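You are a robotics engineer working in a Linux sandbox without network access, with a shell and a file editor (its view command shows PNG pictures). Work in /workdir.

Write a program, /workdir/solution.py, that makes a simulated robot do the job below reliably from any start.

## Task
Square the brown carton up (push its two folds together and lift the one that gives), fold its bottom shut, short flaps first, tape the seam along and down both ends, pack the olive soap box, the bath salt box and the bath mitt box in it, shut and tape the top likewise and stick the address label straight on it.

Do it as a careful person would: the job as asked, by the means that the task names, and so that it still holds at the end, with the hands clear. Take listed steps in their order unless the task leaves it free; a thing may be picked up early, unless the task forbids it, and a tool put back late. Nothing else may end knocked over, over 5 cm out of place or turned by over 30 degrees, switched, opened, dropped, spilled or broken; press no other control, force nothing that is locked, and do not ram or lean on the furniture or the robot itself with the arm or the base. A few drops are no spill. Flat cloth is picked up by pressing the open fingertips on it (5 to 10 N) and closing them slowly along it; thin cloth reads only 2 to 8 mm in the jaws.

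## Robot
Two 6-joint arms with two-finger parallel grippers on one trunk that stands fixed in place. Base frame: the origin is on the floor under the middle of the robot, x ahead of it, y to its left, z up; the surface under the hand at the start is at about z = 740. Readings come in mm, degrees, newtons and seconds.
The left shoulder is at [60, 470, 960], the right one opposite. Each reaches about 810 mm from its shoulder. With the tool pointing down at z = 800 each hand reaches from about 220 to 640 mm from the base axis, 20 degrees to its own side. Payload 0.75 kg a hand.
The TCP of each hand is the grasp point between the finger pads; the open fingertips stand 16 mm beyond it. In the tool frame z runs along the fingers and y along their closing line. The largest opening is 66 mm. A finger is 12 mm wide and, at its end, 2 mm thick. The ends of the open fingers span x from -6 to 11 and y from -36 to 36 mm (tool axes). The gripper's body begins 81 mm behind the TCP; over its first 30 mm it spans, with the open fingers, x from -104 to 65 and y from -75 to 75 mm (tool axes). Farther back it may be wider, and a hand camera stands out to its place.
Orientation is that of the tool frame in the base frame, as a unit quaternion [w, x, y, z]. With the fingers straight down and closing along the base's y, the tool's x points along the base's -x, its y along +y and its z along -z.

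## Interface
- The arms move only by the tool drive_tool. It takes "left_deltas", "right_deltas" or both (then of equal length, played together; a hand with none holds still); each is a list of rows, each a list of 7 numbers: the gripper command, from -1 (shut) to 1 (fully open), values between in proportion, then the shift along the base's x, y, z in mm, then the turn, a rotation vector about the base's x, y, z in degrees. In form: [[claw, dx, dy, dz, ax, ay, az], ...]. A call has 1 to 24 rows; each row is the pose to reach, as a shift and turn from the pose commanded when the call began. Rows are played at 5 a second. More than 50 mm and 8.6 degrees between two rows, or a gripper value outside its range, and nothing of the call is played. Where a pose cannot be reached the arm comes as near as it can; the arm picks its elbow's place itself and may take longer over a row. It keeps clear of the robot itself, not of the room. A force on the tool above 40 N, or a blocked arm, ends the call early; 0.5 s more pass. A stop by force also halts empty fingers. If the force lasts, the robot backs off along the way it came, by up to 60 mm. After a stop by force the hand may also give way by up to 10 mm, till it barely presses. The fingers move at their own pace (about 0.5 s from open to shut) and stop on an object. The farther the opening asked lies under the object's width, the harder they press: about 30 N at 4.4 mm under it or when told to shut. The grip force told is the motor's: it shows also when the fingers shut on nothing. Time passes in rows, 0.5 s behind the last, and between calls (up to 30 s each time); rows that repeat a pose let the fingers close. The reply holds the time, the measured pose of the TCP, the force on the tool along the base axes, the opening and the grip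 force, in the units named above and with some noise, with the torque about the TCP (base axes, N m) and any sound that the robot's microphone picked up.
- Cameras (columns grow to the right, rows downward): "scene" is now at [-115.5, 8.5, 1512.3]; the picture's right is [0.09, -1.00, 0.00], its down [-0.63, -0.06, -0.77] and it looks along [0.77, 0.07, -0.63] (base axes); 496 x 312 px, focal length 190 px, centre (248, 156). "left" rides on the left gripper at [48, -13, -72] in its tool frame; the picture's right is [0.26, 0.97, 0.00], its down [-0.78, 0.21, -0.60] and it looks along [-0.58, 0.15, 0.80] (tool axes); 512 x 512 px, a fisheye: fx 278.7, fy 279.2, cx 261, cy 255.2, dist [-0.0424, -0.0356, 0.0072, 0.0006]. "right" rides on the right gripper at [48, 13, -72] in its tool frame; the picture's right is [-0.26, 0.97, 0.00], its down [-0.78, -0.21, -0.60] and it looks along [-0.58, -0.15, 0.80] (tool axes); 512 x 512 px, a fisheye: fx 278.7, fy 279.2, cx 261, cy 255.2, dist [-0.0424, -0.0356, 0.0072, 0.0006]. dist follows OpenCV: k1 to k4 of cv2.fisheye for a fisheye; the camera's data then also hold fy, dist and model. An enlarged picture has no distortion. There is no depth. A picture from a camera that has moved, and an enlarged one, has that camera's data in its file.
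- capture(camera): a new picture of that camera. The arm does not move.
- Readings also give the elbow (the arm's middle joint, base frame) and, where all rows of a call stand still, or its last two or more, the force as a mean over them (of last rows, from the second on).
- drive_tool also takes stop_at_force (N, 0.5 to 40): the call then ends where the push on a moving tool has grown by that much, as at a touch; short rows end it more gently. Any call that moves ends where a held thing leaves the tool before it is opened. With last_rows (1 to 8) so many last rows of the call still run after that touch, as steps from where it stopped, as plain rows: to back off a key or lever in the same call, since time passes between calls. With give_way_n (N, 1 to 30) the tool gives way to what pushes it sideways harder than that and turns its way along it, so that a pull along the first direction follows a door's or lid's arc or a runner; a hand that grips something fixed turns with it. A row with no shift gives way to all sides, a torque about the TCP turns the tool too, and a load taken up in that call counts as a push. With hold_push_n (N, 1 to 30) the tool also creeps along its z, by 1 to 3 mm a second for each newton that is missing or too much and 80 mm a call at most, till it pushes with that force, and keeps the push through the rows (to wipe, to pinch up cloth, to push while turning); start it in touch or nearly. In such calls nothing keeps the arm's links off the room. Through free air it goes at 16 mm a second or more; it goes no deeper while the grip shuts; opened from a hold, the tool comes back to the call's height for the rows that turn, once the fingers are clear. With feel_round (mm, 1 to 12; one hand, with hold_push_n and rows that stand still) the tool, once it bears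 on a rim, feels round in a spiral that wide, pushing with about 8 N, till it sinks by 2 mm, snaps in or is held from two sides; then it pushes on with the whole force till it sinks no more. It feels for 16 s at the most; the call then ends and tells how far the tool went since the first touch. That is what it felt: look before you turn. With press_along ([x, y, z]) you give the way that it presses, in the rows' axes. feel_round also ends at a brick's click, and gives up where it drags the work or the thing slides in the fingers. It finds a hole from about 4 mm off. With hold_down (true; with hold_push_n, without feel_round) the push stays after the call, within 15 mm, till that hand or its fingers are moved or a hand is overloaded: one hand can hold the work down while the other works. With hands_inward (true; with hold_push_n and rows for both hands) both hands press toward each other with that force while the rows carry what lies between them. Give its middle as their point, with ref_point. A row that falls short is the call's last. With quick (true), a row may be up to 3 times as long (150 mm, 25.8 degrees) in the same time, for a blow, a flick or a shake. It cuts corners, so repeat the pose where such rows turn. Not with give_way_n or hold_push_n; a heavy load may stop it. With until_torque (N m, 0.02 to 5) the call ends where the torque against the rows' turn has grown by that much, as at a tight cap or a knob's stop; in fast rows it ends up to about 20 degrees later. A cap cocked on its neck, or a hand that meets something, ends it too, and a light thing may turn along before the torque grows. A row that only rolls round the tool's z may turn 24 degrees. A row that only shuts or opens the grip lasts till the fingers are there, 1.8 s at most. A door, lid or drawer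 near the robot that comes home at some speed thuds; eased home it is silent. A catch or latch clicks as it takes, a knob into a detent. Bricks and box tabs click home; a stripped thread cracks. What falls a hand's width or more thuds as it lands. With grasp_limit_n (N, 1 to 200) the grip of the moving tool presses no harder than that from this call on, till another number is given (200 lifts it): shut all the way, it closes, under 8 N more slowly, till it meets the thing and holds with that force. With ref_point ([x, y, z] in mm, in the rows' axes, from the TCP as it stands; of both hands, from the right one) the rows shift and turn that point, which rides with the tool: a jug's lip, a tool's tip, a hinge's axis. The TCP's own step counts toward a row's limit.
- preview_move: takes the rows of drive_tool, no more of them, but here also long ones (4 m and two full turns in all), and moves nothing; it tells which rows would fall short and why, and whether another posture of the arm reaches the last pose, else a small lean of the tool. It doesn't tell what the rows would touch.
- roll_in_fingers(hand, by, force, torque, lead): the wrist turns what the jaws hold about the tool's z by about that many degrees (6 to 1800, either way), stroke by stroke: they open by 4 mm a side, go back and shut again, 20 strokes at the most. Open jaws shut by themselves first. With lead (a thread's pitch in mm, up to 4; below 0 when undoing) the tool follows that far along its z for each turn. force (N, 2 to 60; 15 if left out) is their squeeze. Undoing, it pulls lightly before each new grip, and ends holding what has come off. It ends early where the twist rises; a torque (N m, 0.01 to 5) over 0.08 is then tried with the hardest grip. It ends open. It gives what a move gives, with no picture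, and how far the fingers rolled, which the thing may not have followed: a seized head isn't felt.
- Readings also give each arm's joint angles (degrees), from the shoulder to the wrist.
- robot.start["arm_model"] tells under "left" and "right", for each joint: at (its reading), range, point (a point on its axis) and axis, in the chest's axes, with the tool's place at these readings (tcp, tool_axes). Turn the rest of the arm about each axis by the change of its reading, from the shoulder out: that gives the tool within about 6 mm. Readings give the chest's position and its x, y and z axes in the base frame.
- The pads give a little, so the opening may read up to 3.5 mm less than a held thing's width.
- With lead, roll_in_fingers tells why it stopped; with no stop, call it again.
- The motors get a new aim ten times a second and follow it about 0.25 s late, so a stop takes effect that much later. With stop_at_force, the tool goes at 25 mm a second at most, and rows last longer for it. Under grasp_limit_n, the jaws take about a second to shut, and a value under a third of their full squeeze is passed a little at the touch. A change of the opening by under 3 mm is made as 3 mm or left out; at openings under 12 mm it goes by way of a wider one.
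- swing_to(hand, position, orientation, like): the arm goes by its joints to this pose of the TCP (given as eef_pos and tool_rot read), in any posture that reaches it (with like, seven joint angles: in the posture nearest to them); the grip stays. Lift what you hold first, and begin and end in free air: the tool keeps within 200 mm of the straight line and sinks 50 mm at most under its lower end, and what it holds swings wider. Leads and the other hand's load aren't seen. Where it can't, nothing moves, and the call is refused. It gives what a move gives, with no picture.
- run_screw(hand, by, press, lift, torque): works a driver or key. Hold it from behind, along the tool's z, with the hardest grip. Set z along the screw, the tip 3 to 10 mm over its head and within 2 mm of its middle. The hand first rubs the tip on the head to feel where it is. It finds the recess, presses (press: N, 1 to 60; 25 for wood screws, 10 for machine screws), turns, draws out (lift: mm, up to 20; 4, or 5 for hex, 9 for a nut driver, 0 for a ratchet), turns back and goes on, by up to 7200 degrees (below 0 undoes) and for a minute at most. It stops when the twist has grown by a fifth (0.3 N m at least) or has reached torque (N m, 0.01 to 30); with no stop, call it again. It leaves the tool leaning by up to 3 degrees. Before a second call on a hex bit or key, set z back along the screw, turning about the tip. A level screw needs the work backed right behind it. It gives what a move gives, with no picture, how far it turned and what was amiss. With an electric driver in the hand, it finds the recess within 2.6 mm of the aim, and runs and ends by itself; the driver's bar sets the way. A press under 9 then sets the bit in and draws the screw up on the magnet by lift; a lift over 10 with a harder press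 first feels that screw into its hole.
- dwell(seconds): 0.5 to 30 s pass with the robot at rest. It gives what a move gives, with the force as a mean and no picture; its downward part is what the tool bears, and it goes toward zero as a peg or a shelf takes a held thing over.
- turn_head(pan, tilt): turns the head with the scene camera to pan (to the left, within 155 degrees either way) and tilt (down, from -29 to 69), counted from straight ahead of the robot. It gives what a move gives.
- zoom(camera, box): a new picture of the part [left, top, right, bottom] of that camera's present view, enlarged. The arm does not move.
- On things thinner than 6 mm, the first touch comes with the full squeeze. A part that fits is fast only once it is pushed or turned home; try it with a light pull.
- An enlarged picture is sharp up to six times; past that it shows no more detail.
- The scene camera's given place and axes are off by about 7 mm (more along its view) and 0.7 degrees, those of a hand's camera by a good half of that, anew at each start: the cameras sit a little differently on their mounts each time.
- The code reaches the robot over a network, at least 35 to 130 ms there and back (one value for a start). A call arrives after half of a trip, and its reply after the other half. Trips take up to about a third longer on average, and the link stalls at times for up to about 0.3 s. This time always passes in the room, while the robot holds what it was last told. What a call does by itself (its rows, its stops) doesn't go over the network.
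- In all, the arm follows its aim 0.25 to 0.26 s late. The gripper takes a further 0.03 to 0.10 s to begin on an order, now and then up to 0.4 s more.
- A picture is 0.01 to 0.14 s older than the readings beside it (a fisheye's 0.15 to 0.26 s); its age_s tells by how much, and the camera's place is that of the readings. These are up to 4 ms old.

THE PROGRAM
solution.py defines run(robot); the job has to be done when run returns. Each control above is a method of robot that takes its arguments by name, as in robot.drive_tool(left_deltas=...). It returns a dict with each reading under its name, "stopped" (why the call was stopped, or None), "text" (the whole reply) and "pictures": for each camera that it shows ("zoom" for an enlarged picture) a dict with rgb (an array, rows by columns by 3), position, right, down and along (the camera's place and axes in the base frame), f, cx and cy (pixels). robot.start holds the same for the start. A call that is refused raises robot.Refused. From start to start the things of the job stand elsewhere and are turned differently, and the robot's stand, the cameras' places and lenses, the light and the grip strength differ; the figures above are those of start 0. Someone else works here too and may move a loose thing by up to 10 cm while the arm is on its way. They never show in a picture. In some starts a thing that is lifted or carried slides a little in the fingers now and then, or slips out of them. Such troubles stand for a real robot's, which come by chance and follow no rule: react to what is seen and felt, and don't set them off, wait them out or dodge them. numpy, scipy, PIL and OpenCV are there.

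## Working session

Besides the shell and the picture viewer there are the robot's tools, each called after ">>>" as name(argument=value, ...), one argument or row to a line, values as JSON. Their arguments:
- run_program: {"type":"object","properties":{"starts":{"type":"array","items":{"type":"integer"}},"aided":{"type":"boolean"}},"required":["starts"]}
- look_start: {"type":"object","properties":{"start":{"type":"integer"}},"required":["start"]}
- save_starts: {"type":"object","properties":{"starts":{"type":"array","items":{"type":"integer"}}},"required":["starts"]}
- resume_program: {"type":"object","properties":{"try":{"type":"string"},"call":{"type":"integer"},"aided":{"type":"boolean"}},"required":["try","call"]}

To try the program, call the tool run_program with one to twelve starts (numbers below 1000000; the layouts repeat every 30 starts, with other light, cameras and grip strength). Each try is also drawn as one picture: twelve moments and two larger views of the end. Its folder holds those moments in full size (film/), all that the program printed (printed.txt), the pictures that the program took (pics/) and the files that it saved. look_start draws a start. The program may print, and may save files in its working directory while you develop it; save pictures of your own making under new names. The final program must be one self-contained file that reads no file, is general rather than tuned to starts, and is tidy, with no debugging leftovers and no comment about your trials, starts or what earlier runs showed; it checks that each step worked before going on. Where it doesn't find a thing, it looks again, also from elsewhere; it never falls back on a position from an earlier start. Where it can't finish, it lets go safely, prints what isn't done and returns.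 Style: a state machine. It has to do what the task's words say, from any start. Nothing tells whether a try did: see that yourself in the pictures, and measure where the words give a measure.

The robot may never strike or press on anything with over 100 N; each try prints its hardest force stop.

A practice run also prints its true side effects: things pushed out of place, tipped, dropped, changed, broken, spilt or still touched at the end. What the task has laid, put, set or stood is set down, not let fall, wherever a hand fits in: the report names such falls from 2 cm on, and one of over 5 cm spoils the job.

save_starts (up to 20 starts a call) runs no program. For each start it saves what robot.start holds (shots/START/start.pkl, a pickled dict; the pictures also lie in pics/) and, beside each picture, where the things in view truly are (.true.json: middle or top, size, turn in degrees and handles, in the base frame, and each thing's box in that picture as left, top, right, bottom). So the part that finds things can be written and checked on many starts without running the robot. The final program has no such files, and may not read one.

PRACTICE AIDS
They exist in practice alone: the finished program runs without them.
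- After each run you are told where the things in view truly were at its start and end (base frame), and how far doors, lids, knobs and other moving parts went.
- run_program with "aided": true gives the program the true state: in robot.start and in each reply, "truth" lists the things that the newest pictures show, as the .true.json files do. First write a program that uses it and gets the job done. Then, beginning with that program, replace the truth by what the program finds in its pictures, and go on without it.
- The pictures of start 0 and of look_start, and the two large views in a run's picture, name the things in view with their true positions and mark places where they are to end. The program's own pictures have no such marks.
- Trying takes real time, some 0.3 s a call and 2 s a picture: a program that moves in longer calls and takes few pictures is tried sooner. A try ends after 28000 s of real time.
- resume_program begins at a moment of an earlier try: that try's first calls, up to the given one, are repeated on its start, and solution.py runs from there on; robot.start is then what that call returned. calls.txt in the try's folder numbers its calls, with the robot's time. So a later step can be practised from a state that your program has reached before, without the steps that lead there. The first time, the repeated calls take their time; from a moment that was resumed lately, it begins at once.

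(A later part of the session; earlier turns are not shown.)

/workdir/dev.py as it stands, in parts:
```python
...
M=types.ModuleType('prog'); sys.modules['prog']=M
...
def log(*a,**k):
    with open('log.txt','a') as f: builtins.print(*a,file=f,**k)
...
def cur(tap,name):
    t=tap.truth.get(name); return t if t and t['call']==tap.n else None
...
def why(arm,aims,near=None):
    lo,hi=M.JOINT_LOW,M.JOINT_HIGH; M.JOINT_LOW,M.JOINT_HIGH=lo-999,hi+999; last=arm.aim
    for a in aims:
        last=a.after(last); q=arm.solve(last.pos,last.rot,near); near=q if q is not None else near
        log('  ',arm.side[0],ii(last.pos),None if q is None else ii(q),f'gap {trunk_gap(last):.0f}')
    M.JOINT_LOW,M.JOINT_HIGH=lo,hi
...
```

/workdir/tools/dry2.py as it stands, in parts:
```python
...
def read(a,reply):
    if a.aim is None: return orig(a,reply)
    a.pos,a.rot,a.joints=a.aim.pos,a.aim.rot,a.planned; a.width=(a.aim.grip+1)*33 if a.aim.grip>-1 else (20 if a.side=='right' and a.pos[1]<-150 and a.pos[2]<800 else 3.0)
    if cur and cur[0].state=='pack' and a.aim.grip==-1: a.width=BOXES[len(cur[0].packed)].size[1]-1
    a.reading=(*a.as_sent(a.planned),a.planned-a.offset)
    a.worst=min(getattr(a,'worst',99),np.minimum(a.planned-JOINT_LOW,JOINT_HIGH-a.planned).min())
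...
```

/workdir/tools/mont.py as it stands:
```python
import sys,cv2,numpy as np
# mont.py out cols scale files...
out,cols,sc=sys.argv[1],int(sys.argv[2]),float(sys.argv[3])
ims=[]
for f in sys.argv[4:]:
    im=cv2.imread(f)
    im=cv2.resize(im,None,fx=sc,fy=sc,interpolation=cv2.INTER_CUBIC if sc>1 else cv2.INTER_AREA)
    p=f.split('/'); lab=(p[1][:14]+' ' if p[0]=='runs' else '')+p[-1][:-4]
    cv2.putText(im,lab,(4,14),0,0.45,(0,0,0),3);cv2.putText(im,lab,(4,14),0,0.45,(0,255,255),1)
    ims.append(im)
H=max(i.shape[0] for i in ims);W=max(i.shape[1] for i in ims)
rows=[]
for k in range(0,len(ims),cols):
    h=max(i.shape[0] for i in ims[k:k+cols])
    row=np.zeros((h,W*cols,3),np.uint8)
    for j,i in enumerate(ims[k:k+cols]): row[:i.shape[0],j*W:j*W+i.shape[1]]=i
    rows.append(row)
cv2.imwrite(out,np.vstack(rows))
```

```bash
cd /workdir && sed -n 381,720p src/c_job.py
```

```text
                                      for shift in (-15, 10, 35) for sideways in (15, 25, 35)), beside=(right, [right.aim]))
        self.arrive(left, replace(fold[0], pos=fold[0].pos - 45 * fold[0].rot[:, 2]), 90)
        rig.go(left, fold[0])
        braced = [Aim(load=right.aim.load - wrench(0.5 * (aim.load[:3] @ across) * across)) for aim in fold]
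        rig.move({left: fold[1:], right: braced[1:]}, step=6, pause=2)
        for force in (11, 15, 19):
            rig.go(left, tip_at(fold[-1].pos + TIP * fold[-1].rot[:, 2], fold[-1].rot, -force * EZ), pause=2)
            if left.lag[2] > -5:
                break
        note(self, "shut")
        rig.wait(8)
        rig.relax(left, right)
        rig.move({arm: Aim(arm.aim.pos + 25 * EZ - 70 * arm.aim.rot[:, 2]) for arm in rig.arms}, step=14)
        self.park(left, right)
        self.carton = self.eye.carton(self.carton.with_flaps(dict.fromkeys(self.long_flaps, 50.0)), *self.long_flaps)
        return "take_gun"

    # ------------------------------------------------------------ taping

    def take_gun(self):
        rig, right = self.rig, self.right
        self.gun = gun = self.eye.gun()
        grasp = tip_at(gun.origin + gun.axes @ GUN_GRASP, gun.axes @ tool(0, GUN_TILT, 180), grip=jaws(50))
        self.arrive(right, replace(grasp, pos=grasp.pos - 55 * grasp.rot[:, 2]), 70)
        rig.settle(right, tolerance=1.5)
        rig.go(right, grasp, step=10)
        rig.grip(right, SHUT)
        if not 16 < right.width < 26:
            raise Trouble("the tape gun's handle is not between the fingers")
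        gun.hand_pos, gun.hand_rot = gun.axes.T @ (right.pos - gun.origin), gun.axes.T @ right.rot
        rig.go(right, *(gun.tipped(angle) for angle in np.linspace(5, 65, 7)), step=14, swivel=5)
        rig.go(right, gun.tipped(65, 25), self.gun_lifted(), step=20)
        rig.go(right, self.gun_ready())
        note_gun(self)
        return "hold_flaps"

    def gun_lifted(self):
        aim = self.gun.tipped(65, 110)
        homeward = unit((self.right.shoulder - aim.pos) * (1, 1, 0))
        return choose(self.right, ([replace(aim, pos=aim.pos + inward * homeward)] for inward in (0, 15, 30, 45)), easy=64)[0]

    def hold_flaps(self):
        """The left hand presses both long flaps flat, with a finger on each."""
        rig, left = self.rig, self.left
        top, run, across = self.seam
        spot = top + 45 * run + 2 * across
        above, flat = choose(left, ([tip_at(spot + 75 * EZ, rot, grip=OPEN), tip_at(spot + 2 * EZ, rot, -12 * EZ)]
                                             for lean in (30, 24, 36) for roll in (0, 180)
                                             for rot in [rolled(tool_leaning(-run, lean, closing=across), roll)]))
        self.arrive(left, above, 50)
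        rig.settle(left, tolerance=2)
        rig.go(left, flat, step=9, pause=2)
        self.carton = self.eye.carton(self.carton.with_flaps(dict.fromkeys(self.long_flaps, 90.0)))
        return "tape_first_end"

    def roller_at(self, along, height, lean, onward=0.0, down=0.0):
        """Aim with the roller's axle along the seam from its first end and above it, pushing onward and down."""
        top, run, _ = self.seam
        return self.gun.hanging(top + (along - SEAM / 2) * run + height * EZ, run, lean, onward * run - down * EZ)

    def gun_ready(self):
        return self.roller_at(-60, 25, 5)

    def tape_first_end(self):
        """Press the tape on the end wall, roll it up the wall and lead it over the edge."""
        rig, right, at = self.rig, self.right, self.roller_at
        wall = -ROLLER_RADIUS
        rig.go(right, at(wall - 30, -TAPE_END, 3), step=12)
        rig.settle(right, tolerance=2)
        rig.go(right, at(wall, -TAPE_END, 3), at(wall, -TAPE_END, 3, 6), step=5, pause=2)
        for height in (-45, -35, -25, -15, -5):
            rig.go(right, at(wall, height, 3, 6), step=3)
        rig.go(right, at(wall, 4, 3, 2), at(wall + 4, ROLLER_RADIUS + 4, 0), at(10, ROLLER_RADIUS + 4, -5, 1),
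               at(14, ROLLER_RADIUS, -5, 1, 6), at(85, ROLLER_RADIUS, -15, 1, 6), step=4.5)
        note_gun(self)
        return "tape_seam"

    def tape_seam(self):
        """The left hand makes way and holds the carton from the side, while the roller runs on to the far edge."""
        rig, left, right, at = self.rig, self.left, self.right, self.roller_at
        top, run, across = self.seam
        rig.relax(left)
        rig.shift(left, 20 * EZ - 50 * left.aim.rot[:, 2], step=10)
        spot = top + 52 * across - 5 * run
        above, flat = choose(left, ([tip_at(spot + 25 * EZ, rot, grip=OPEN), tip_at(spot + 3 * EZ, rot, -14 * EZ)]
                                             for lean in (60, 55, 50) for sideways in (0, 10, 20)
                                             for rot in [rolled(tool_leaning(-across, lean, sideways), 90)]))
        rig.go(left, Aim(left.aim.pos + 60 * across + 20 * run), replace(above, pos=above.pos + 40 * across), above)
        rig.go(left, flat, step=6, pause=1)
        rig.go(right, at(SEAM - 7, ROLLER_RADIUS, -10, 1, 6), step=4, pause=1)
        note_gun(self)
        return "tape_last_end"

    def tape_last_end(self):
        """Lead the tape over the edge and roll it down the end wall."""
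        rig, right, at = self.rig, self.right, self.roller_at
        wall = SEAM + ROLLER_RADIUS
        route = choose(right, ([at(wall + 5, ROLLER_RADIUS, -5), at(wall + 20, 8, 30), at(wall + 24, -5, lean), at(wall + 24, -24, lean),
                                at(wall + 6, -24, lean), at(wall + 6, -24, lean, -7), at(wall + 6, -52, lean, -7)]
                               for lean in (67, 64, 61, 58)), easy=58)
        rig.go(right, *route[:4], step=10, swivel=4)
        rig.go(right, *route[4:6], step=4, pause=2)
        rig.go(right, route[6], step=2.5, pause=1)
        note_gun(self)
        return "cut_tape"

    def cut_tape(self):
        rig, right, at = self.rig, self.right, self.roller_at
        wall = SEAM + ROLLER_RADIUS
        rig.go(right, at(wall + 28, -TAPE_END - 5, 54), at(wall + 45, -TAPE_END, 30), at(wall + 50, 60, 0), step=10)
        rig.go(right, at(SEAM - 60, 60, -20), self.gun_ready(), step=20)
        return "return_gun"

    def return_gun(self):
        rig, left, right, gun = self.rig, self.left, self.right, self.gun
        rig.relax(left)
        rig.shift(left, 40 * EZ - 50 * left.aim.rot[:, 2], step=14)
        rig.go(right, self.gun_lifted(), step=20)
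        rig.go(right, gun.tipped(65, 25), gun.tipped(65), step=10)
        rig.go(right, *(gun.tipped(angle) for angle in np.linspace(60, 0, 7)), step=12, swivel=5)
        rig.relax(right)
        rig.grip(right, jaws(50))
        rig.shift(right, -60 * right.aim.rot[:, 2], step=14)
        rig.shift(right, 60 * EZ)
        self.park(left, right)
        self.carton = self.eye.carton(self.carton, *self.long_flaps)
        return "turn_over" if self.end == BOTTOM else "take_label"

    # ------------------------------------------------------------ packing

    def turn_over(self):
        """Both hands squeeze the long walls near the open end, lift the carton and roll it over between them."""
        rig, carton = self.rig, self.carton
        _, run, across = self.seam
        start = carton.middle - SQUEEZE_OFFSET * EZ
        spot, direction = self.lane.turning_place()
        end = vec(spot[0], spot[1], TABLE + CARD + HEIGHT / 2 + SQUEEZE_OFFSET + 5)
        swing = wrap(direction - bearing(run), 180)

        def route(inward, roll):
            def pose(share, height, clear=0.0, force=SQUEEZE, dip=8):
                toward = turn(EZ, share * swing) @ inward
                rot = rolled(tool_along(cos(dip) * toward - sin(dip) * EZ, np.cross(EZ, toward)), (share - 0.5) * roll * (inward @ across))
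                centre = np.append((start + share * (end - start))[:2], height)
                return tip_at(centre - toward * (WIDTH / 2 + CARD + clear), rot, force * toward, SHUT)

            high, steep = TABLE + 170, 26
            return [pose(0, start[2] + 90, 28, 0, steep), pose(0, start[2], 18, 0, steep), pose(0, start[2], 0, 0, steep),
                    pose(0, start[2], dip=steep), pose(0, start[2] + 20, dip=steep),
                    *(pose(share, high) for share in np.linspace(0, 1, 16)), pose(1, end[2] + 14, dip=steep),
                    pose(1, end[2], dip=steep), pose(1, end[2], 0, 0, steep), pose(1, end[2] + 5, 20, 0, steep),
                    pose(1, end[2] + 110, 28, 0, steep)]

        for roll in (180, -180):
            routes = {self.left: route(-across, roll), self.right: route(across, roll)}
            signs = {arm: [sign for sign in (1, -1) if arm.least_bend(aims, sign) > LEAST_BEND] for arm, aims in routes.items()}
            if all(signs.values()):
                break
        else:
            [why(arm, aims[:5]+aims[-6:], arm.solve(aims[0].pos, aims[0].rot, flex_sign=-1)) for arm, aims in routes.items()]
            raise Trouble("the carton cannot be turned over where it stands")
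        for arm, aims in routes.items():
            rig.swing(arm, aims[0], signs[arm][0])

        def part(first, last, **options):
            rig.move({arm: aims[first:last] for arm, aims in routes.items()}, **options)

        part(1, 2, step=16)
        rig.settle(*rig.arms, tolerance=2)
        part(2, 4, step=5, pause=1)
        part(4, 6, step=10, swivel=3)
        note(self, "lifted")
        part(6, 13, step=14)
        note(self, "half")
        part(13, -4, step=14)
        note(self, "over")
        part(-4, -2, step=4, pause=1)
        part(-2, None, step=14)
        self.park(*rig.arms)
        self.end = TOP
        spin = turn(EZ, swing) @ turn(across, 180)
        middle = vec(spot[0], spot[1], TABLE + CARD + HEIGHT / 2)
        self.carton = self.eye.carton(replace(carton, origin=middle + spin @ (carton.origin - carton.middle), axes=spin @ carton.axes))
        return "draw_near"

    def draw_near(self):
        """Slide the open carton to where the left hand can reach straight down into it."""
        spot, direction = self.lane.packing_place()
        _, run, across = self.seam
        goal = self.carton.moved(spot, wrap(direction - bearing(run), 180))
        if norm(goal.middle - self.carton.middle) > 14 or norm(turn_between(self.carton.axes, goal.axes)) > 6:
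            self.carry_by_flap(self.flap_toward(across), goal, 2)
            self.park(self.left)
            self.carton = self.eye.carton(goal)
        return "pack"

    def pack(self):
        """Take the next box by its top, so that the hand need not go down between the flaps, and set it in."""
        rig, left = self.rig, self.left
        box = self.eye.box(BOXES[len(self.packed)])
        top, run, across = self.seam
        length, thickness, height = box.kind.size
        outward = unit((box.top - left.shoulder) * (1, 1, 0))
        along = heading(box.yaw) * np.sign(heading(box.yaw) @ outward)
        spot = box.top - GRIP_DEPTH * EZ + (length - 55) / 3 * along

        def pitched(direction, pitch, bank, away):
            return turn(direction, bank * np.sign(np.cross(EZ, direction) @ away)) @ tool(bearing(direction), pitch)

        above, grasp = choose(left, ([tip_at(spot + 45 * EZ, rot, grip=OPEN), tip_at(spot, rot)]
                                     for pitch, bank in PICK_TILTS for rot in [pitched(along, pitch, bank, outward)]))
        self.arrive(left, above, 60)
        rig.go(left, grasp, step=10)
        rig.settle(left, tolerance=2)
        rig.grip(left, SHUT, grasp_limit_n=BOX_SQUEEZE)
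        if not thickness - 5 < left.width < thickness + 4:
            raise Trouble(f"the {box.kind.name} is not between the fingers")

        def over_slot(z, aside, pitch, bank):
            point = self.carton.middle - box.kind.slot * run - aside * across
            return tip_at(np.append(point[:2], z), pitched(-across, pitch, bank, -run), 1.5 * EZ)

        rim, floor = top[2] + FLAP, TABLE + 2 * CARD + height - GRIP_DEPTH
        high, = choose(left, ([over_slot(rim + height + 2, 16 - pitch / 2, pitch, bank)] for pitch, bank in CARRY_TILTS))
        low, = choose(left, ([over_slot(rim - 68, 20, pitch, bank)] for pitch, bank in box.kind.tilts), easy=50)
        beside = replace(high, pos=high.pos + 150 * across)
        rig.go(left, tip_at(spot + 20 * EZ, grasp.rot, 1.5 * EZ), step=8)
        lifted = tip_at(spot + 85 * EZ - 25 * outward, grasp.rot, 1.5 * EZ)
        midway = (lifted.pos + beside.pos) / 2 + 25 * EZ
        rig.go(left, lifted, Aim(midway, tool(bearing(midway - left.shoulder), 20)), beside, high, step=22)
        rig.go(left, low, step=10, swivel=3)
        rig.settle(left, tolerance=2)
        print("tip", left.tip, np.round(left.planned))
        while left.aim.pos[2] + TIP > floor - 5 and left.lag[2] > -6:
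            rig.shift(left, -7 * EZ, step=3.5)
        note_box(self, box)
        rig.relax(left)
        rig.grip(left, jaws(thickness + 12), grasp_limit_n=200)
        rig.go(left, *(replace(aim, load=NO_LOAD) for aim in (low, high, beside)), step=16, swivel=4)
        note_box(self, box)
        self.packed.append(box.kind)
        self.park(left)
        self.carton = self.eye.carton(self.carton)
        return "pack" if len(self.packed) < len(BOXES) else "fold_short_flaps"

    # ------------------------------------------------------------ labelling

    def label_place(self):
        """Where the label belongs: on the near flap, along the seam."""
        top, run, across = self.seam
        return Label(top - (WIDTH / 4 + 1) * across + np.clip(top[0] - 380, -28, 28) * run, -run)

    def take_label(self):
        """Pinch the end that stands out from the feeder and draw the label off."""
        rig, right = self.rig, self.right
        label, place = self.eye.label(), self.label_place()

        def taking(grasp):
            pinch, back = label.pinched(grasp), -label.along
            return [Aim(pinch.pos + 28 * back + 6 * EZ, pinch.rot, jaws(22), NO_LOAD), Aim(pinch.pos),
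                    Aim(pinch.pos + 30 * back + 10 * EZ), Aim(pinch.pos + 72 * back + 45 * EZ), Aim(pinch.pos + 62 * back + 110 * EZ)]

        def laying(grasp):
            laid = place.pinched(grasp)
            return [replace(laid, pos=laid.pos + 90 * EZ), laid, Aim(laid.pos - 25 * place.along + 8 * EZ)]

        def easiest(route, aside, roll):
            options = [((pitch, aside, roll), sign) for pitch in LABEL_PITCHES for sign in (1, -1)]
            return max(((min(right.least_bend(route(grasp), sign), EASY_BEND), grasp, sign) for grasp, sign in options), key=lambda o: o[0])

        (bend, grasp, sign), (bend_laid, self.label_grasp, self.label_sign) = max(
            ((easiest(taking, aside, roll), easiest(laying, aside, roll)) for aside in LABEL_ASIDES for roll in (90, -90)),
            key=lambda plan: min(plan[0][0], plan[1][0]))
        if min(bend, bend_laid) < LEAST_BEND:
            raise Trouble("the label is out of reach")
        before, pinch, *off, high = taking(grasp)
        print(grasp, sign, self.label_grasp, self.label_sign)
        rig.swing(right, replace(before, pos=before.pos + 70 * EZ), sign)
        rig.go(right, before)
        rig.settle(right, tolerance=1.5)
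        rig.go(right, pinch, step=8)
        rig.settle(right, tolerance=1.5)
        note_label(self)
        rig.grip(right, SHUT)
        note_label(self)
        rig.go(right, *off, step=6)
        note_label(self)
        rig.go(right, high, step=16)
        note_label(self)
        return "lay_label"

    def lay_label(self):
        rig, left, right = self.rig, self.left, self.right
        top, run, across = self.seam
        place = self.label_place()
        laid = place.pinched(self.label_grasp)
        rig.swing(right, replace(laid, pos=laid.pos + 90 * EZ), self.label_sign)
        rig.settle(right, tolerance=1.5)
        note_label(self)
        rig.go(right, Aim(laid.pos + 45 * EZ + 8 * place.along), step=8)
        note_label(self)
        rig.go(right, Aim(laid.pos + 25 * EZ + 3 * place.along), Aim(laid.pos + 6 * EZ), step=4)
        note_label(self)
        return "press_label"

    def press_label(self):
        """The left hand pins the far end while the right one lets go."""
        rig, left, right = self.rig, self.left, self.right
        top, run, across = self.seam
        place = self.label_place()
        spot = place.middle + 22 * place.along + 8 * across
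        above, on = choose(left, ([tip_at(spot + 40 * EZ, rot, grip=jaws(24)), tip_at(spot + 2 * EZ, rot, -6 * EZ)]
                                  for lean in (45, 35, 52) for sideways in (0, -10, 10, -20)
                                  for rot in [tool_leaning(-across, lean, sideways, closing=run)]), beside=(right, [right.aim]))
        self.arrive(left, above, 50)
        rig.go(left, on, step=6, pause=1)
        note_label(self)
        rig.grip(right, jaws(10))
        rig.shift(right, -25 * place.along + 3 * EZ, step=3)
        note_label(self)
        rig.shift(right, 70 * EZ)
        rig.go(left, replace(above, load=NO_LOAD))
        self.park(left)
        return "smooth_label"

    def smooth_label(self):
        rig, right = self.rig, self.right
        place = self.label_place()
        spots = [place.middle + along * place.along for along in (-36, -12, 12, 36)]
        closing = np.cross(EZ, place.along)
        dabs = choose(right, ([tip_at(spot + height * EZ, rot, -force * EZ, jaws(30)) for spot in spots for height, force in ((14, 0), (1, 7), (14, 0))]
                              for tilt, roll in ((0, 0), (0, 180), (6, 0)) for rot in [rolled(tool_leaning(closing, tilt), roll)]))
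        self.arrive(right, dabs[0], 60)
        rig.go(right, *dabs, step=7)
        self.withdraw(right, 50, 30)
        self.park(right)
        note_label(self)
        return None
```

```bash
cd /workdir && cat dev.py && cat tools/dry2.py && cat tools/dryall.sh tools/last.sh
```

```text
"""dev harness: builds the program from src/, logs, saves the job at each state, resumes"""
import sys,os,glob,pickle,types,builtins,traceback,re,json
import numpy as np
np.set_printoptions(precision=1,suppress=True,linewidth=200)
def source(): return ''.join(open(f).read() for f in sorted(glob.glob('/workdir/src/[a-z]_*.py')))
if not os.path.exists('/tmp/prog.py') or open('/tmp/prog.py').read()!=source(): open('/tmp/prog.py','w').write(source())
M=types.ModuleType('prog'); sys.modules['prog']=M
exec(compile(source(),'/tmp/prog.py','exec'),M.__dict__)
from prog import *
def log(*a,**k):
    with open('log.txt','a') as f: builtins.print(*a,file=f,**k)
M.print=log
def ii(v): return '('+','.join(str(int(round(x))) for x in v)+')'
class Tap:
    live=None
    def __init__(s,robot): Tap.live=robot; s.n=0; s.truth={}; s.loud=False; s.rig=None; s.note(robot.start)
    @property
    def start(s): return Tap.live.start
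    @property
    def Refused(s): return Tap.live.Refused
    def note(s,r):
        for t in r.get('truth') or []: s.truth[t['name']]=dict(t,call=s.n)
    def __getattr__(s,name):
        if name.startswith('__'): raise AttributeError(name)
        def f(**k):
            r=getattr(Tap.live,name)(**k); s.n+=1; s.note(r); s.last=r if 'left_eef_pos' in r else None
            x=' | '.join(l[:200] for l in r['text'].split('\n') if l and not l.startswith(('stops so far','time_s','left_','right_','chest','head pan','left joints allow','right joints allow')))
            if name in('drive_tool','swing_to','dwell') and (s.loud or x):
                o=f'[{s.n}] {name[:5]}'
                for a in s.rig.arms:
                    if a.side+'_deltas' in k or k.get('hand')==a.side:
                        p=np.array(r[a.side+'_eef_pos']); o+=f" {a.side[0].upper()} p{ii(p)} e{np.round(p-a.aim.pos,1)} F{ii(r[a.side+'_force'])} w{r[a.side+'_width']:.1f}"
                log(o,x)
            return r
        return f
NAMES={FRONT:'front',RIGHT_WALL:'right',BACK:'back',LEFT_WALL:'left'}
def true_carton(tap,prior):
    T={k[13:]:t for k,t in tap.truth.items() if k.startswith('brown carton') and t['call']==tap.n}
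    c=replace(prior,flaps=dict(prior.flaps))
    for w in ('left wall','right wall'):
        if w in T: c.shear=T[w]['now']
    if 'back wall' in T: c.shear=180-T['back wall']['now']
    obs=[]
    for w,n in NAMES.items():
        k=n+' wall' if w else ''
        if k in T: obs.append((w,None,np.array(T[k]['centre'],float)))
        for e,m in ((BOTTOM,'bottom'),(TOP,'top')):
            t=T.get(f'{n} {m} flap')
            if t: c.flaps[w,e]=t['now']; obs.append((w,e,np.array(t['centre'],float)))
    def mk(x): return replace(c,origin=prior.origin+x[:3],axes=turn_by(x[3:])@prior.axes)
    def res(x):
        d=mk(x); o=[x*1e-3]
        for w,e,p in obs:
            if e is None: m,a,n=d.wall_frame(w); o.append(m+n*CARD/2-p)
            else: h,a,out,n=d.flap_frame((w,e)); o.append(h+out*FLAP/2+n*CARD/2-p)
        return np.concatenate(o)
    r=least_squares(res,np.zeros(6),loss='soft_l1',f_scale=1.5); d=mk(r.x); d.err=np.abs(r.fun).max(); d.seen=len(obs); return d
def show(c): return f"mid{ii(c.middle)} u{bearing(c.axes[:,0]):.0f} uz={np.degrees(np.arcsin(c.axes[2,0])):.0f} vz={np.degrees(np.arcsin(np.clip(c.axes[2,1],-1,1))):.0f} th={c.shear:.0f} B{ii([c.flaps[w,BOTTOM] for w in range(4)])} T{ii([c.flaps[w,TOP] for w in range(4)])}"
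REC=[]
def keep(**k):
    with open('rec.pkl','ab') as f: pickle.dump(k,f)
def cur(tap,name):
    t=tap.truth.get(name); return t if t and t['call']==tap.n else None
class Watch(Eye):
    """the real eye, compared with the truth where there is one"""
    def zoom(s,point,half):
        c,rgb=Eye.zoom(s,point,half); s.lastpic=dict(call=s.robot.n,camera=c,rgb=rgb,error=s.error,col=s.table_colour,truth=[t for t in s.robot.truth.values() if t['call']==s.robot.n]); return c,rgb
    def keep(s,kind,**k): keep(kind=kind,**s.lastpic,**k)
    def __getstate__(s): return {k:v for k,v in s.__dict__.items() if k!='lastpic'}
    def calibrate(s):
        r=Eye.calibrate(s); log('  calib',r,s.error,*[a.offset for a in s.rig.arms],[round(a.true_state(rd,a.offset)[0][2]+16*a.true_state(rd,a.offset)[1][2,2]-z,1) for a,rd,z in s.touches]); return r
    def versus(s,c,tag):
        t=true_carton(s.robot,c); f=cur(s.robot,'brown carton'); o=''
        if t.seen>2: o=f" ERR{ii(c.middle-t.middle)} yaw{wrap(bearing(c.axes[:,0])-bearing(t.axes[:,0])):.0f} th{c.shear-t.shear:.0f} {({k:round(c.flaps[k]-t.flaps[k]) for k in c.flaps if abs(c.flaps[k]-t.flaps[k])>6}) or ''}"
        elif f: o=f" err{ii(c.point(0,0,-CARD/2)-f['centre'])} yaw{wrap(bearing(c.axes[:,0])-f['yaw'],180):.0f} tilt{f['tilt']}"
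        log(f'  {tag}[{s.robot.n}]',show(c),o); return t
    def flat_carton(s): c=Eye.flat_carton(s); s.versus(c,'flat'); s.keep('flat',found=c); return c
    def carton(s,prior,*flaps):
        try: c=Eye.carton(s,prior,*flaps)
        except Trouble: s.keep('carton',prior=prior,flaps=flaps,found=None); raise
        s.versus(c,'look'); s.keep('carton',prior=prior,flaps=flaps,found=c); return c
    def off(s,name,pos,yaw,found):
        t=cur(s.robot,name); s.keep(name,found=found)
        log(f'  {name[-8:]}[{s.robot.n}]',ii(pos[:2]),round(yaw),t and f"err{ii((pos-t['centre'])[:2])} {wrap(yaw-t['yaw'],180):.0f}"); return found
    def gun(s): g=Eye.gun(s); return s.off('red tape gun',g.origin,bearing(g.axes[:,0]),g)
    def box(s,k): b=Eye.box(s,k); return s.off(k.name,b.top,b.yaw,b)
    def label(s): l=Eye.label(s); return s.off('address label',l.middle,bearing(l.along)-90,l)
    def lane(s): l=Eye.lane(s); log('  lane',l.front,l.back); return l
def note(job,tag):
    e=job.eye; e.zoom(job.carton.middle,300); t=true_carton(e.robot,job.carton); e.keep('note',tag=tag,state=job.state,prior=job.carton,true=t)
    if t.seen>2: log(f'  {tag}[{e.robot.n}]',show(t))
def note_gun(job):
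    g,a,e=job.gun,job.right,job.eye; G=a.rot@g.hand_rot.T; o=a.pos-G@g.hand_pos
    e.zoom(o+G@vec(60,-20,0),250); t=cur(e.robot,'red tape gun'); e.keep('held gun',state=job.state,origin=o,axes=G,gun=replace(g),pos=a.pos,rot=a.rot,carton=job.carton)
    top,run,across=job.seam; d=o+G@ROLLER-top+103.5*run
    log(f"  roller[{e.robot.n}] u,w,z",ii([d@run,d@across,d[2]]),f'lean {np.degrees(np.arcsin(-G[:,0]@run)):.0f} rips {job.rig.rips}',t and f"true-believed in gun axes{ii(G.T@(vec(*t['centre'])-o))} tilt {t.get('tilt')} w{a.width:.1f}")
def note_box(job,box):
    e=job.eye; e.zoom(job.carton.middle+40*EZ,200); t=cur(e.robot,box.kind.name); top,run,across=job.seam; e.keep('packed',box=box,carton=job.carton)
    if t: d=vec(*t['centre'])-job.carton.middle; log(f'  box[{e.robot.n}] slot,w',ii([-d@run,d@across]),t['foot_top_z'],'yaw',round(wrap(t['yaw']-bearing(across),180)),'tilt',t['tilt'])
def note_label(job):
    a,e=job.right,job.eye; e.zoom(a.tip+30*a.rot[:,2] if a.pos[1]>-600 or a.pos[2]<1000 else job.carton.middle+50*EZ,180); t=cur(e.robot,'address label'); e.keep('held label',state=job.state,pos=a.pos,rot=a.rot,carton=job.carton)
    p=job.label_place()
    if t: log(f'  label[{e.robot.n}]',ii(t['centre']),'yaw',t['yaw'],'tilt',t['tilt'],t['foot_top_z'],'tip',ii(a.tip),'w',a.width,'place',ii(p.middle),round(bearing(p.along)-90))
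M.note,M.note_gun,M.note_box,M.note_label=note,note_gun,note_box,note_label
EDGE={0:242,1:320,2:262,3:248,4:244,5:220,6:230,7:250,8:320,9:236,10:256,11:238,12:228,13:250,14:210,15:220,16:250,17:294,18:252,19:260,20:264,21:240,22:220,23:254,24:292,25:302,26:308,27:294,28:246,29:224}
def things(n): return {t['name']:t for t in json.load(open(f'/workdir/shots/{n}/all.json'))}
def layout(gun): return min(range(30),key=lambda n:norm(vec(*things(n)['red tape gun']['centre'])-gun))
def go(robot,resume=None,until=None,loud=(),first=None,eye=Watch,fresh=0):
    """resume=(run prefix,call); stops before state until"""
    if resume:
        Tap.live=robot; job=pickle.load(open(f'/workdir/runs/{resume[0]}/state{resume[1]}.pkl','rb')); tap=job.rig.robot
        if first: job.state=first
    else:
        saves={}; tap=Tap(robot); job=Job(tap); job.eye=eye(job.rig); tap.rig=job.rig
    try:
        while True:
            pickle.dump(job,open(f'state{tap.n}.pkl','wb')); log(f'== {job.state} @{tap.n}')
            if job.state is None or job.state==until: break
            tap.loud=job.state in loud or loud=='all'; job.step()
    except Exception as e:
        log('!!',repr(e),[f'{f.name}:{f.lineno}' for f in traceback.extract_tb(e.__traceback__)][2:])
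    return job
def why(arm,aims,near=None):
    lo,hi=M.JOINT_LOW,M.JOINT_HIGH; M.JOINT_LOW,M.JOINT_HIGH=lo-999,hi+999; last=arm.aim
    for a in aims:
        last=a.after(last); q=arm.solve(last.pos,last.rot,near); near=q if q is not None else near
        log('  ',arm.side[0],ii(last.pos),None if q is None else ii(q),f'gap {trunk_gap(last):.0f}')
    M.JOINT_LOW,M.JOINT_HIGH=lo,hi
M.why=why
"""kinematic dry run of the src/ program over starts: dry2.py start.. (U=state to stop at, V=1 to print the log)"""
import sys,os,pickle,glob,json; sys.path.insert(0,'/workdir')
import tempfile; os.chdir(tempfile.mkdtemp())
from dev import *
import dev
class Fake:
    class Refused(Exception): pass
    def __init__(s,st): s.start=st; s.rig=None
    def __getattr__(s,n):
        def f(**k):
            for key in ('left_deltas','right_deltas'):
                p=np.zeros(7)
                for r in k.get(key,[]):
                    if norm(np.array(r[1:4])-p[1:4])>50 or norm(turn_between(turn_by(p[4:]),turn_by(r[4:])))>8.6: log('!! ROW TOO LONG',key,np.round(np.array(r)-p,1))
                    p=np.array(r)
            r=dict(s.start,text='rip',stopped=None,truth=[]); r['pictures']=dict(s.start['pictures'],zoom=s.start['pictures']['scene']); return r
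        return f
orig=Arm.read; cur=[]
def read(a,reply):
    if a.aim is None: return orig(a,reply)
    a.pos,a.rot,a.joints=a.aim.pos,a.aim.rot,a.planned; a.width=(a.aim.grip+1)*33 if a.aim.grip>-1 else (20 if a.side=='right' and a.pos[1]<-150 and a.pos[2]<800 else 3.0)
    if cur and cur[0].state=='pack' and a.aim.grip==-1: a.width=BOXES[len(cur[0].packed)].size[1]-1
    a.reading=(*a.as_sent(a.planned),a.planned-a.offset)
    a.worst=min(getattr(a,'worst',99),np.minimum(a.planned-JOINT_LOW,JOINT_HIGH-a.planned).min())
Arm.read=read
def td(j,arm,point,rot,table=0): j.rig.go(arm,tip_at(point,rot)); return point[2]
Job.touch_down=td
class DryEye(Eye):
    def carton(s,prior,*f): return prior
    def face(s,p): pass
    def sight_hand(s,a): pass
    def calibrate(s):
        if not s.error.any():
            s.error+=1; r=np.random.default_rng(st_no+1000*int(os.environ.get('SEED',0)))
            for a in s.rig.arms: a.offset=r.normal(size=6)*OFFSET_SPREAD*float(os.environ.get('OFF',0))
        return [20,20]
    def flat_carton(s):
        T=s.robot.truth; yaw=T['brown carton inside']['yaw']; c=vec(*T['brown carton back wall']['centre'])-140*heading(yaw); return Carton(vec(*c[:2],TABLE+CARD),turn(EZ,yaw))
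    def gun(s): t=s.robot.truth['red tape gun']; return Gun(vec(*t['centre']),turn(EZ,t['yaw']))
    def box(s,kind): t=s.robot.truth[kind.name]; return Box(kind,vec(*t['centre'][:2],t['foot_top_z'][1]),t['yaw'])
    def label(s): t=s.robot.truth['address label']; return Label(vec(*t['centre']),heading(t['yaw']+90))
    def lane(s): return Lane(EDGE[st_no],{5:545,11:595}.get(st_no,EDGE[st_no]+425),s.gun(),[s.box(k) for k in BOXES])
M.note=M.note_box=M.note_label=M.note_gun=lambda *a:None
def grid(x,y,z): return np.array([(a,b,c) for a in x for b in y for c in z],float)
L=np.linspace
def hand_points(arm,aim):
    h=(aim.grip+1)*16.5 if aim.grip>-1 else 0; sg=arm.sign
    P=[grid((-6-t*20,6+t*24),(-h-2-t*32,-h,h,h+2+t*32),(-97*t,)) for t in L(0,1,7)]
    P+=[grid(L(-28,28,3),L(-66,66,7),(-97,-135)),grid(L(-104,-55,3),(-22,0,22),(-97,-145)),grid((38,65),(0,26*sg),(-80,-105)),grid((-35,0,35),(-35,0,35),(-160,-190,-216))]
    return aim.pos+(np.vstack(P)+(0,0,TIP))@aim.rot.T
GUNP=np.vstack([[ROLL+52.5*heading(a)+z*EZ for a in range(0,360,20) for z in(-26,26)],grid(L(-153,-35,5),(-29,-7),(-15,15)),grid((125,150),(-63,-25),(-29,26))])
def boxdist(P,c,size,yaw):
    q=np.abs((P-c)@turn(EZ,yaw))-np.asarray(size)/2; return np.min(np.linalg.norm(np.maximum(q,0),axis=1)+np.minimum(q.max(1),0))
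def obstacles(j):
    T=j.rig.robot.truth; o={}
    for k in BOXES:
        if k not in j.packed: t=T[k.name]; o[k.name[-8:-4]]=lambda P,t=t:boxdist(P,vec(*t['centre']),t['size'],t['yaw'])
    g=T['red tape gun']; G=turn(EZ,g['yaw']); gc=vec(*g['centre'])
    def gun(P):
        Q=(P-gc)@G; r=np.maximum(np.hypot(*(Q-ROLL)[:,:2].T)-52.5,np.abs(Q[:,2])-29).min()
        return min(r,boxdist(Q,vec(-94,-18,0),(118,22,30),0),boxdist(Q,vec(120,-35,0),(60,56,58),0))
    o['gun']=gun; l=T['address label']; o['feed']=lambda P:boxdist(P,vec(*l['centre'][:2],777)+38*heading(l['yaw']+90),(120,118,75),l['yaw'])
    f=[t for k,t in T.items() if t.get('size',[0])[0]==420]; f=f[0] if f else dict(centre=(j.lane.back+96 if j.lane else 800,0,0),yaw=-90,size=(900,))
    def leaf(P):
        Q=(P-vec(*f['centre'][:2],740))@turn(EZ,f['yaw']+90); return np.maximum.reduce([(-96+Q[:,2]*0.364-Q[:,0])*0.94,np.abs(Q[:,1])-f['size'][0]/2,Q[:,2]-265]).min()
    o['leaf']=leaf; return o
def check(tag,P,skip=()):
    for k,f in obstacles(cur[0]).items():
        if k not in skip:
            key=tag+'>'+k; d=f(P); low[key]=min(low.get(key,999),d)
            if d<6 and os.environ.get('V'): log('   near',key,round(d),'tip',ii(P[:4].mean(0)),'pt',ii(min(P,key=lambda p:f(p[None]))))
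def carton_points(c):
    P=[]
    for w in range(4):
        m,a,n=c.wall_frame(w); P+=[m+a*i+c.axes[:,1]*k+n*CARD for i in L(-.5,.5,9) for k in L(-48,48,4)]
        for e in (BOTTOM,TOP):
            h,a,o,n=c.flap_frame((w,e)); P+=[h+a*i+o*k+n*CARD for i in L(-.5,.5,9) for k in (35,70)]
    return np.array(P)
adv=Arm.advance; low={}
def advance(a,aim,q=None):
    r=adv(a,aim,q); k=a.side[0]; low[k]=min(low.get(k,999),a.planned[2]); low['gap']=min(low.get('gap',999),trunk_gap(aim))
    if cur:
        j=cur[0]; held=k=='r' and j.gun is not None and ('tape' in j.state or 'gun' in j.state)
        P=hand_points(a,aim); check(k,P,['gun']*held+['feed']*(j.state=='take_label')+([BOXES[len(j.packed)].name[-8:-4]] if j.state=='pack' else []))
        low[k+'>table']=min(low.get(k+'>table',999),P[28+28:,2].min()-740)
        o=j.left if k=='r' else j.right; low['hands']=min(low.get('hands',999),np.linalg.norm(P[:,None]-hand_points(o,o.aim),axis=2).min())
        if held and j.gun.hand_pos is not None and aim.grip==-1:
            G=aim.rot@j.gun.hand_rot.T; Q=aim.pos+(GUNP-j.gun.hand_pos)@G.T; check('G',Q,['gun'])
            if 'gun' in j.state: low['G>carton']=min(low.get('G>carton',999),np.linalg.norm(Q[:,None]-j.cp,axis=2).min())
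        if 'gun' in j.state and k=='r': low['r>carton']=min(low.get('r>carton',999),np.linalg.norm(P[:,None]-j.cp,axis=2).min())
    return r
Arm.advance=advance
stp=Job.step
def step(j):
    cur[:]=[j]; low.clear(); name=j.state; j.cp=carton_points(j.carton) if j.carton else None; stp(j)
    if name not in('survey','calibrate'): check('C',carton_points(j.carton))
    if name=='square': check('C',carton_points(replace(j.carton,shear=135)))
    bad=[f'{k}{v:.0f}' for k,v in low.items() if v<(7.5 if k=='gap' else 10 if len(k)>1 else 55 if k=='r' and ('gun' in name or 'tape' in name) else 48)]
    if bad: log('!!',name,*bad)
Job.step=step
for st_no in map(int,sys.argv[1:]):
    open('log.txt','w').close()
    st=pickle.load(open(f'/workdir/shots/{st_no}/start.pkl','rb')); st['truth']=json.load(open(f'/workdir/shots/{st_no}/all.json'))
    job=go(Fake(st),eye=DryEye,until=os.environ.get('U'))
    Z=open('log.txt').read().strip().split('\n')
    if os.environ.get('V'): print('\n'.join(Z))
    else: print(st_no,[l for l in Z if l.startswith('==')][-1],*[l[2:200]+';' for l in Z if l.startswith('!!')][:12])
#!/bin/bash
cd /workdir; OMP_NUM_THREADS=1 python3 tools/dry2.py $(seq 0 14) > /tmp/d1 & OMP_NUM_THREADS=1 python3 tools/dry2.py $(seq 15 29) > /tmp/d2; wait; cat /tmp/d1 /tmp/d2 | sed 's/== None @[0-9]*//' | cut -c1-260
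#!/bin/bash
# last.sh cols scale [pattern] : print log + montage of newest run
R=$(ls -dt runs/*/ | head -1); R=${R%/}; rm -f v/a.png
echo $R; cut -c1-${W:-220} $R/log.txt | tail -${N:-60}
F=$(ls $R/pics/*.png 2>/dev/null| grep -v '/000_' | grep -E "${3:-zoom|left|right}")
[ -n "$F" ] && python3 tools/mont.py v/a.png ${1:-3} ${2:-1} $F
```

```bash
cd /workdir && OFF=1 timeout 560 tools/dryall.sh
```

```text
0 == pack @245  raise_flap r>table6;  open_carton gap6;  square gap6;  take_gun gap4;  return_gun gap4;  IndexError('tuple index out of range') ['step:1121', 'pack:1685', 'park:1127', 'swing:360', 'advance:84'];
1 == pack @245  IndexError('tuple index out of range') ['step:1121', 'pack:1685', 'park:1127', 'swing:360', 'advance:84'];
2 == fold_near_flap @112  Trouble("the work is out of the right arm's reach") ['step:1121', 'fold_near_flap:1421', 'choose:1094'];
3 == pack @245  open_carton gap6;  square gap6;  IndexError('tuple index out of range') ['step:1121', 'pack:1685', 'park:1127', 'swing:360', 'advance:84'];
4 == pack @245  IndexError('tuple index out of range') ['step:1121', 'pack:1685', 'park:1127', 'swing:360', 'advance:84'];
5 == raise_flap @35  slide_flat C>leaf4;  slide_flat C>leaf4;  Trouble("the work is out of the left arm's reach") ['step:1121', 'raise_flap:1217', 'choose:1094'];
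6 == pack @245  open_carton gap6;  square gap6;  take_gun gap1;  return_gun gap1;  IndexError('tuple index out of range') ['step:1121', 'pack:1685', 'park:1127', 'swing:360', 'advance:84'];
7 == pack @245  take_gun r>carton10;  IndexError('tuple index out of range') ['step:1121', 'pack:1685', 'park:1127', 'swing:360', 'advance:84'];
8 == raise_flap @35  Trouble("the work is out of the left arm's reach") ['step:1121', 'raise_flap:1217', 'choose:1094'];
9 == pack @245  IndexError('tuple index out of range') ['step:1121', 'pack:1685', 'park:1127', 'swing:360', 'advance:84'];
10 == pack @245  open_carton r>gun10;  take_gun gap4;  return_gun gap5;  IndexError('tuple index out of range') ['step:1121', 'pack:1685', 'park:1127', 'swing:360', 'advance:84'];
11 == raise_flap @35  Trouble("the work is out of the left arm's reach") ['step:1121', 'raise_flap:1217', 'choose:1094'];
12 == pack @245  IndexError('tuple index out of range') ['step:1121', 'pack:1685', 'park:1127', 'swing:360', 'advance:84'];
13 == pack @245  open_carton gap6;  square gap6;  IndexError('tuple index out of range') ['step:1121', 'pack:1685', 'park:1127', 'swing:360', 'advance:84'];
14 == pack @245  open_carton r>gun9;  IndexError('tuple index out of range') ['step:1121', 'pack:1685', 'park:1127', 'swing:360', 'advance:84'];
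15 == raise_flap @35  Trouble("the work is out of the left arm's reach") ['step:1121', 'raise_flap:1217', 'choose:1094'];
16 == pack @245  IndexError('tuple index out of range') ['step:1121', 'pack:1685', 'park:1127', 'swing:360', 'advance:84'];
17 == pack @245  open_carton gap6;  square gap6;  pack l>salt9;  IndexError('tuple index out of range') ['step:1121', 'pack:1685', 'park:1127', 'swing:360', 'advance:84'];
18 == raise_flap @35  Trouble("the work is out of the left arm's reach") ['step:1121', 'raise_flap:1217', 'choose:1094'];
19 == pack @245  IndexError('tuple index out of range') ['step:1121', 'pack:1685', 'park:1127', 'swing:360', 'advance:84'];
20 == pack @245  IndexError('tuple index out of range') ['step:1121', 'pack:1685', 'park:1127', 'swing:360', 'advance:84'];
21 == pack @245  raise_flap gap6;  open_carton gap4;  square gap6;  tape_last_end r52;  IndexError('tuple index out of range') ['step:1121', 'pack:1685', 'park:1127', 'swing:360', 'advance:84'];
22 == raise_flap @35  Trouble("the work is out of the left arm's reach") ['step:1121', 'raise_flap:1217', 'choose:1094'];
23 == pack @245  open_carton gap6;  IndexError('tuple index out of range') ['step:1121', 'pack:1685', 'park:1127', 'swing:360', 'advance:84'];
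24 == pack @245  open_carton gap6;  square gap6;  take_gun r52;  tape_last_end r51;  cut_tape r52;  pack l>salt8;  IndexError('tuple index out of range') ['step:1121', 'pack:1685', 'park:1127', 'swing:360', 'advance:84'];
25 == pack @246  IndexError('tuple index out of range') ['step:1121', 'pack:1685', 'park:1127', 'swing:360', 'advance:84'];
26 == raise_flap @35  Trouble("the work is out of the left arm's reach") ['step:1121', 'raise_flap:1217', 'choose:1094'];
27 == pack @245  open_carton gap6;  square gap6;  take_gun r52;  tape_first_end r55;  tape_last_end r51;  cut_tape r52;  IndexError('tuple index out of range') ['step:1121', 'pack:1685', 'park:1127', 'swing:360', 'advance:84'];
28 == raise_flap @35  Trouble("the work is out of the left arm's reach") ['step:1121', 'raise_flap:1217', 'choose:1094'];
29 == raise_flap @35  Trouble("the work is out of the left arm's reach") ['step:1121', 'raise_flap:1217', 'choose:1094'];
```

```bash
cd /workdir && python3 - <<'E'
s=open('tools/dry2.py').read()
s=s.replace("([BOXES[len(j.packed)].name[-8:-4]] if j.state=='pack' else [])","([BOXES[min(len(j.packed),2)].name[-8:-4]] if j.state=='pack' else [])")
s=s.replace("a.width=BOXES[len(cur[0].packed)].size[1]-1","a.width=BOXES[min(len(cur[0].packed),2)].size[1]-1")
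s=s.replace("Job.step=step\n","""Job.step=step
ch=M.choose
def choose(arm,routes,**k):
    routes=list(routes)
    try: return ch(arm,routes,**k)
    except Trouble:
        log('offset',arm.offset)
        for r in routes[:int(os.environ.get('NR',8))]:
            why(arm,r[:1]+r[1:][-2:]); 
        raise
M.choose=choose
""")
open('tools/dry2.py','w').write(s)
E
OFF=1 V=1 NR=15 python3 tools/dry2.py 8 | tail -22; OFF=1 V=1 NR=15 python3 tools/dry2.py 28 | tail -22; OFF=1 V=1 python3 tools/dry2.py 2 | tail -15
```

```text
== raise_flap @35
[36] swing R p(330,-125,992) e[-131.9  -42.4  105.7] F(0,0,0) w66.1 rip
[37] drive R p(330,-125,992) e[-131.9  -42.4  215.7] F(0,0,0) w66.1 rip
[38] drive R p(330,-125,992) e[-131.9  -42.4  227.2] F(0,0,0) w66.1 rip
[39] drive R p(330,-125,992) e[-131.9  -42.4  227.2] F(0,0,0) w66.1 rip
offset [-2.4 -0.4 -0.4 -1.1 -3.  -0.5]
   l (317,-54,752) (77,60,63,-53,59,17) gap -1
   l (318,-54,753) (76,59,62,-45,57,10) gap 17
   l (320,-54,754) (74,58,61,-37,57,3) gap 25
   l (317,-51,752) (76,53,77,-62,43,16) gap 1
   l (318,-51,753) (74,53,75,-51,43,5) gap 19
   l (320,-52,754) (73,53,72,-40,44,-6) gap 27
   l (318,-48,752) (73,49,88,-75,30,17) gap 0
   l (319,-49,753) (72,49,84,-57,29,-2) gap 10
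   l (321,-50,754) (70,49,80,-40,32,-18) gap 21
   l (320,-47,752) (70,46,93,-90,19,21) gap -5
   l (321,-47,753) (69,46,89,-60,19,-9) gap 4
   l (322,-48,754) (68,47,85,-36,23,-34) gap 14
   l (321,-45,752) (66,45,96,-119,10,38) gap -5
   l (322,-46,753) (66,45,92,-53,9,-28) gap 3
   l (323,-47,754) (65,46,87,-21,17,-60) gap 11
!! Trouble("the work is out of the left arm's reach") ['step:1121', 'raise_flap:1217', 'choose:104', 'choose:1094']
== raise_flap @35
[36] swing R p(351,-17,957) e[-101.8  -36.    70.5] F(0,0,0) w66.0 rip
[37] drive R p(351,-17,957) e[-101.8  -36.   180.5] F(0,0,0) w66.0 rip
[38] drive R p(351,-17,957) e[-101.8  -36.   192. ] F(0,0,0) w66.0 rip
[39] drive R p(351,-17,957) e[-101.8  -36.   192. ] F(0,0,0) w66.0 rip
offset [-1.7  0.  -0.1 -1.6  0.4  2.5]
   l (307,48,752) (76,45,97,-65,48,36) gap -8
   l (308,48,753) (74,43,96,-57,45,27) gap 9
   l (310,48,754) (71,42,95,-48,42,18) gap 15
   l (307,51,752) (74,41,107,-82,37,40) gap -6
   l (308,51,753) (72,39,105,-70,33,27) gap 11
   l (310,50,754) (70,39,103,-56,31,12) gap 17
   l (308,54,752) (70,38,114,-106,28,50) gap -9
   l (309,53,753) (68,37,112,-89,23,31) gap 1
   l (311,52,754) (67,36,108,-65,21,6) gap 12
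   l (310,55,752) (66,36,118,-133,23,63) gap -15
   l (311,55,753) (65,35,115,-113,15,42) gap -5
   l (312,54,754) (64,35,111,-72,12,0) gap 5
   l (311,57,752) (61,36,120,-166,20,82) gap -15
   l (312,56,753) (61,34,117,-156,10,71) gap -7
   l (313,55,754) (60,34,113,-72,4,-13) gap 2
!! Trouble("the work is out of the left arm's reach") ['step:1121', 'raise_flap:1217', 'choose:104', 'choose:1094']
== fold_near_flap @112
offset [-0.5  0.2  0.1 -1.7  1.3 -0.8]
   r (368,-97,1008) (41,20,76,24,78,-26) gap 264
   r (388,-62,933) (39,20,99,54,42,-64) gap 197
   r (389,-61,925) (39,21,99,56,41,-66) gap 191
   r (370,-98,1007) (38,23,74,32,82,-30) gap 270
   r (391,-62,932) (36,24,95,58,52,-69) gap 205
   r (391,-61,924) (36,25,95,59,51,-71) gap 200
   r (366,-96,1008) (44,18,78,16,74,-20) gap 256
   r (386,-61,933) (43,17,102,47,32,-56) gap 188
   r (387,-60,925) (43,18,103,49,31,-59) gap 182
   r (372,-98,1006) (35,26,72,38,87,-33) gap 276
   r (393,-63,931) (34,28,89,61,61,-71) gap 214
   r (393,-62,923) (34,29,90,62,60,-73) gap 209
!! Trouble("the work is out of the right arm's reach") ['step:1121', 'fold_near_flap:1421', 'choose:104', 'choose:1094']
```

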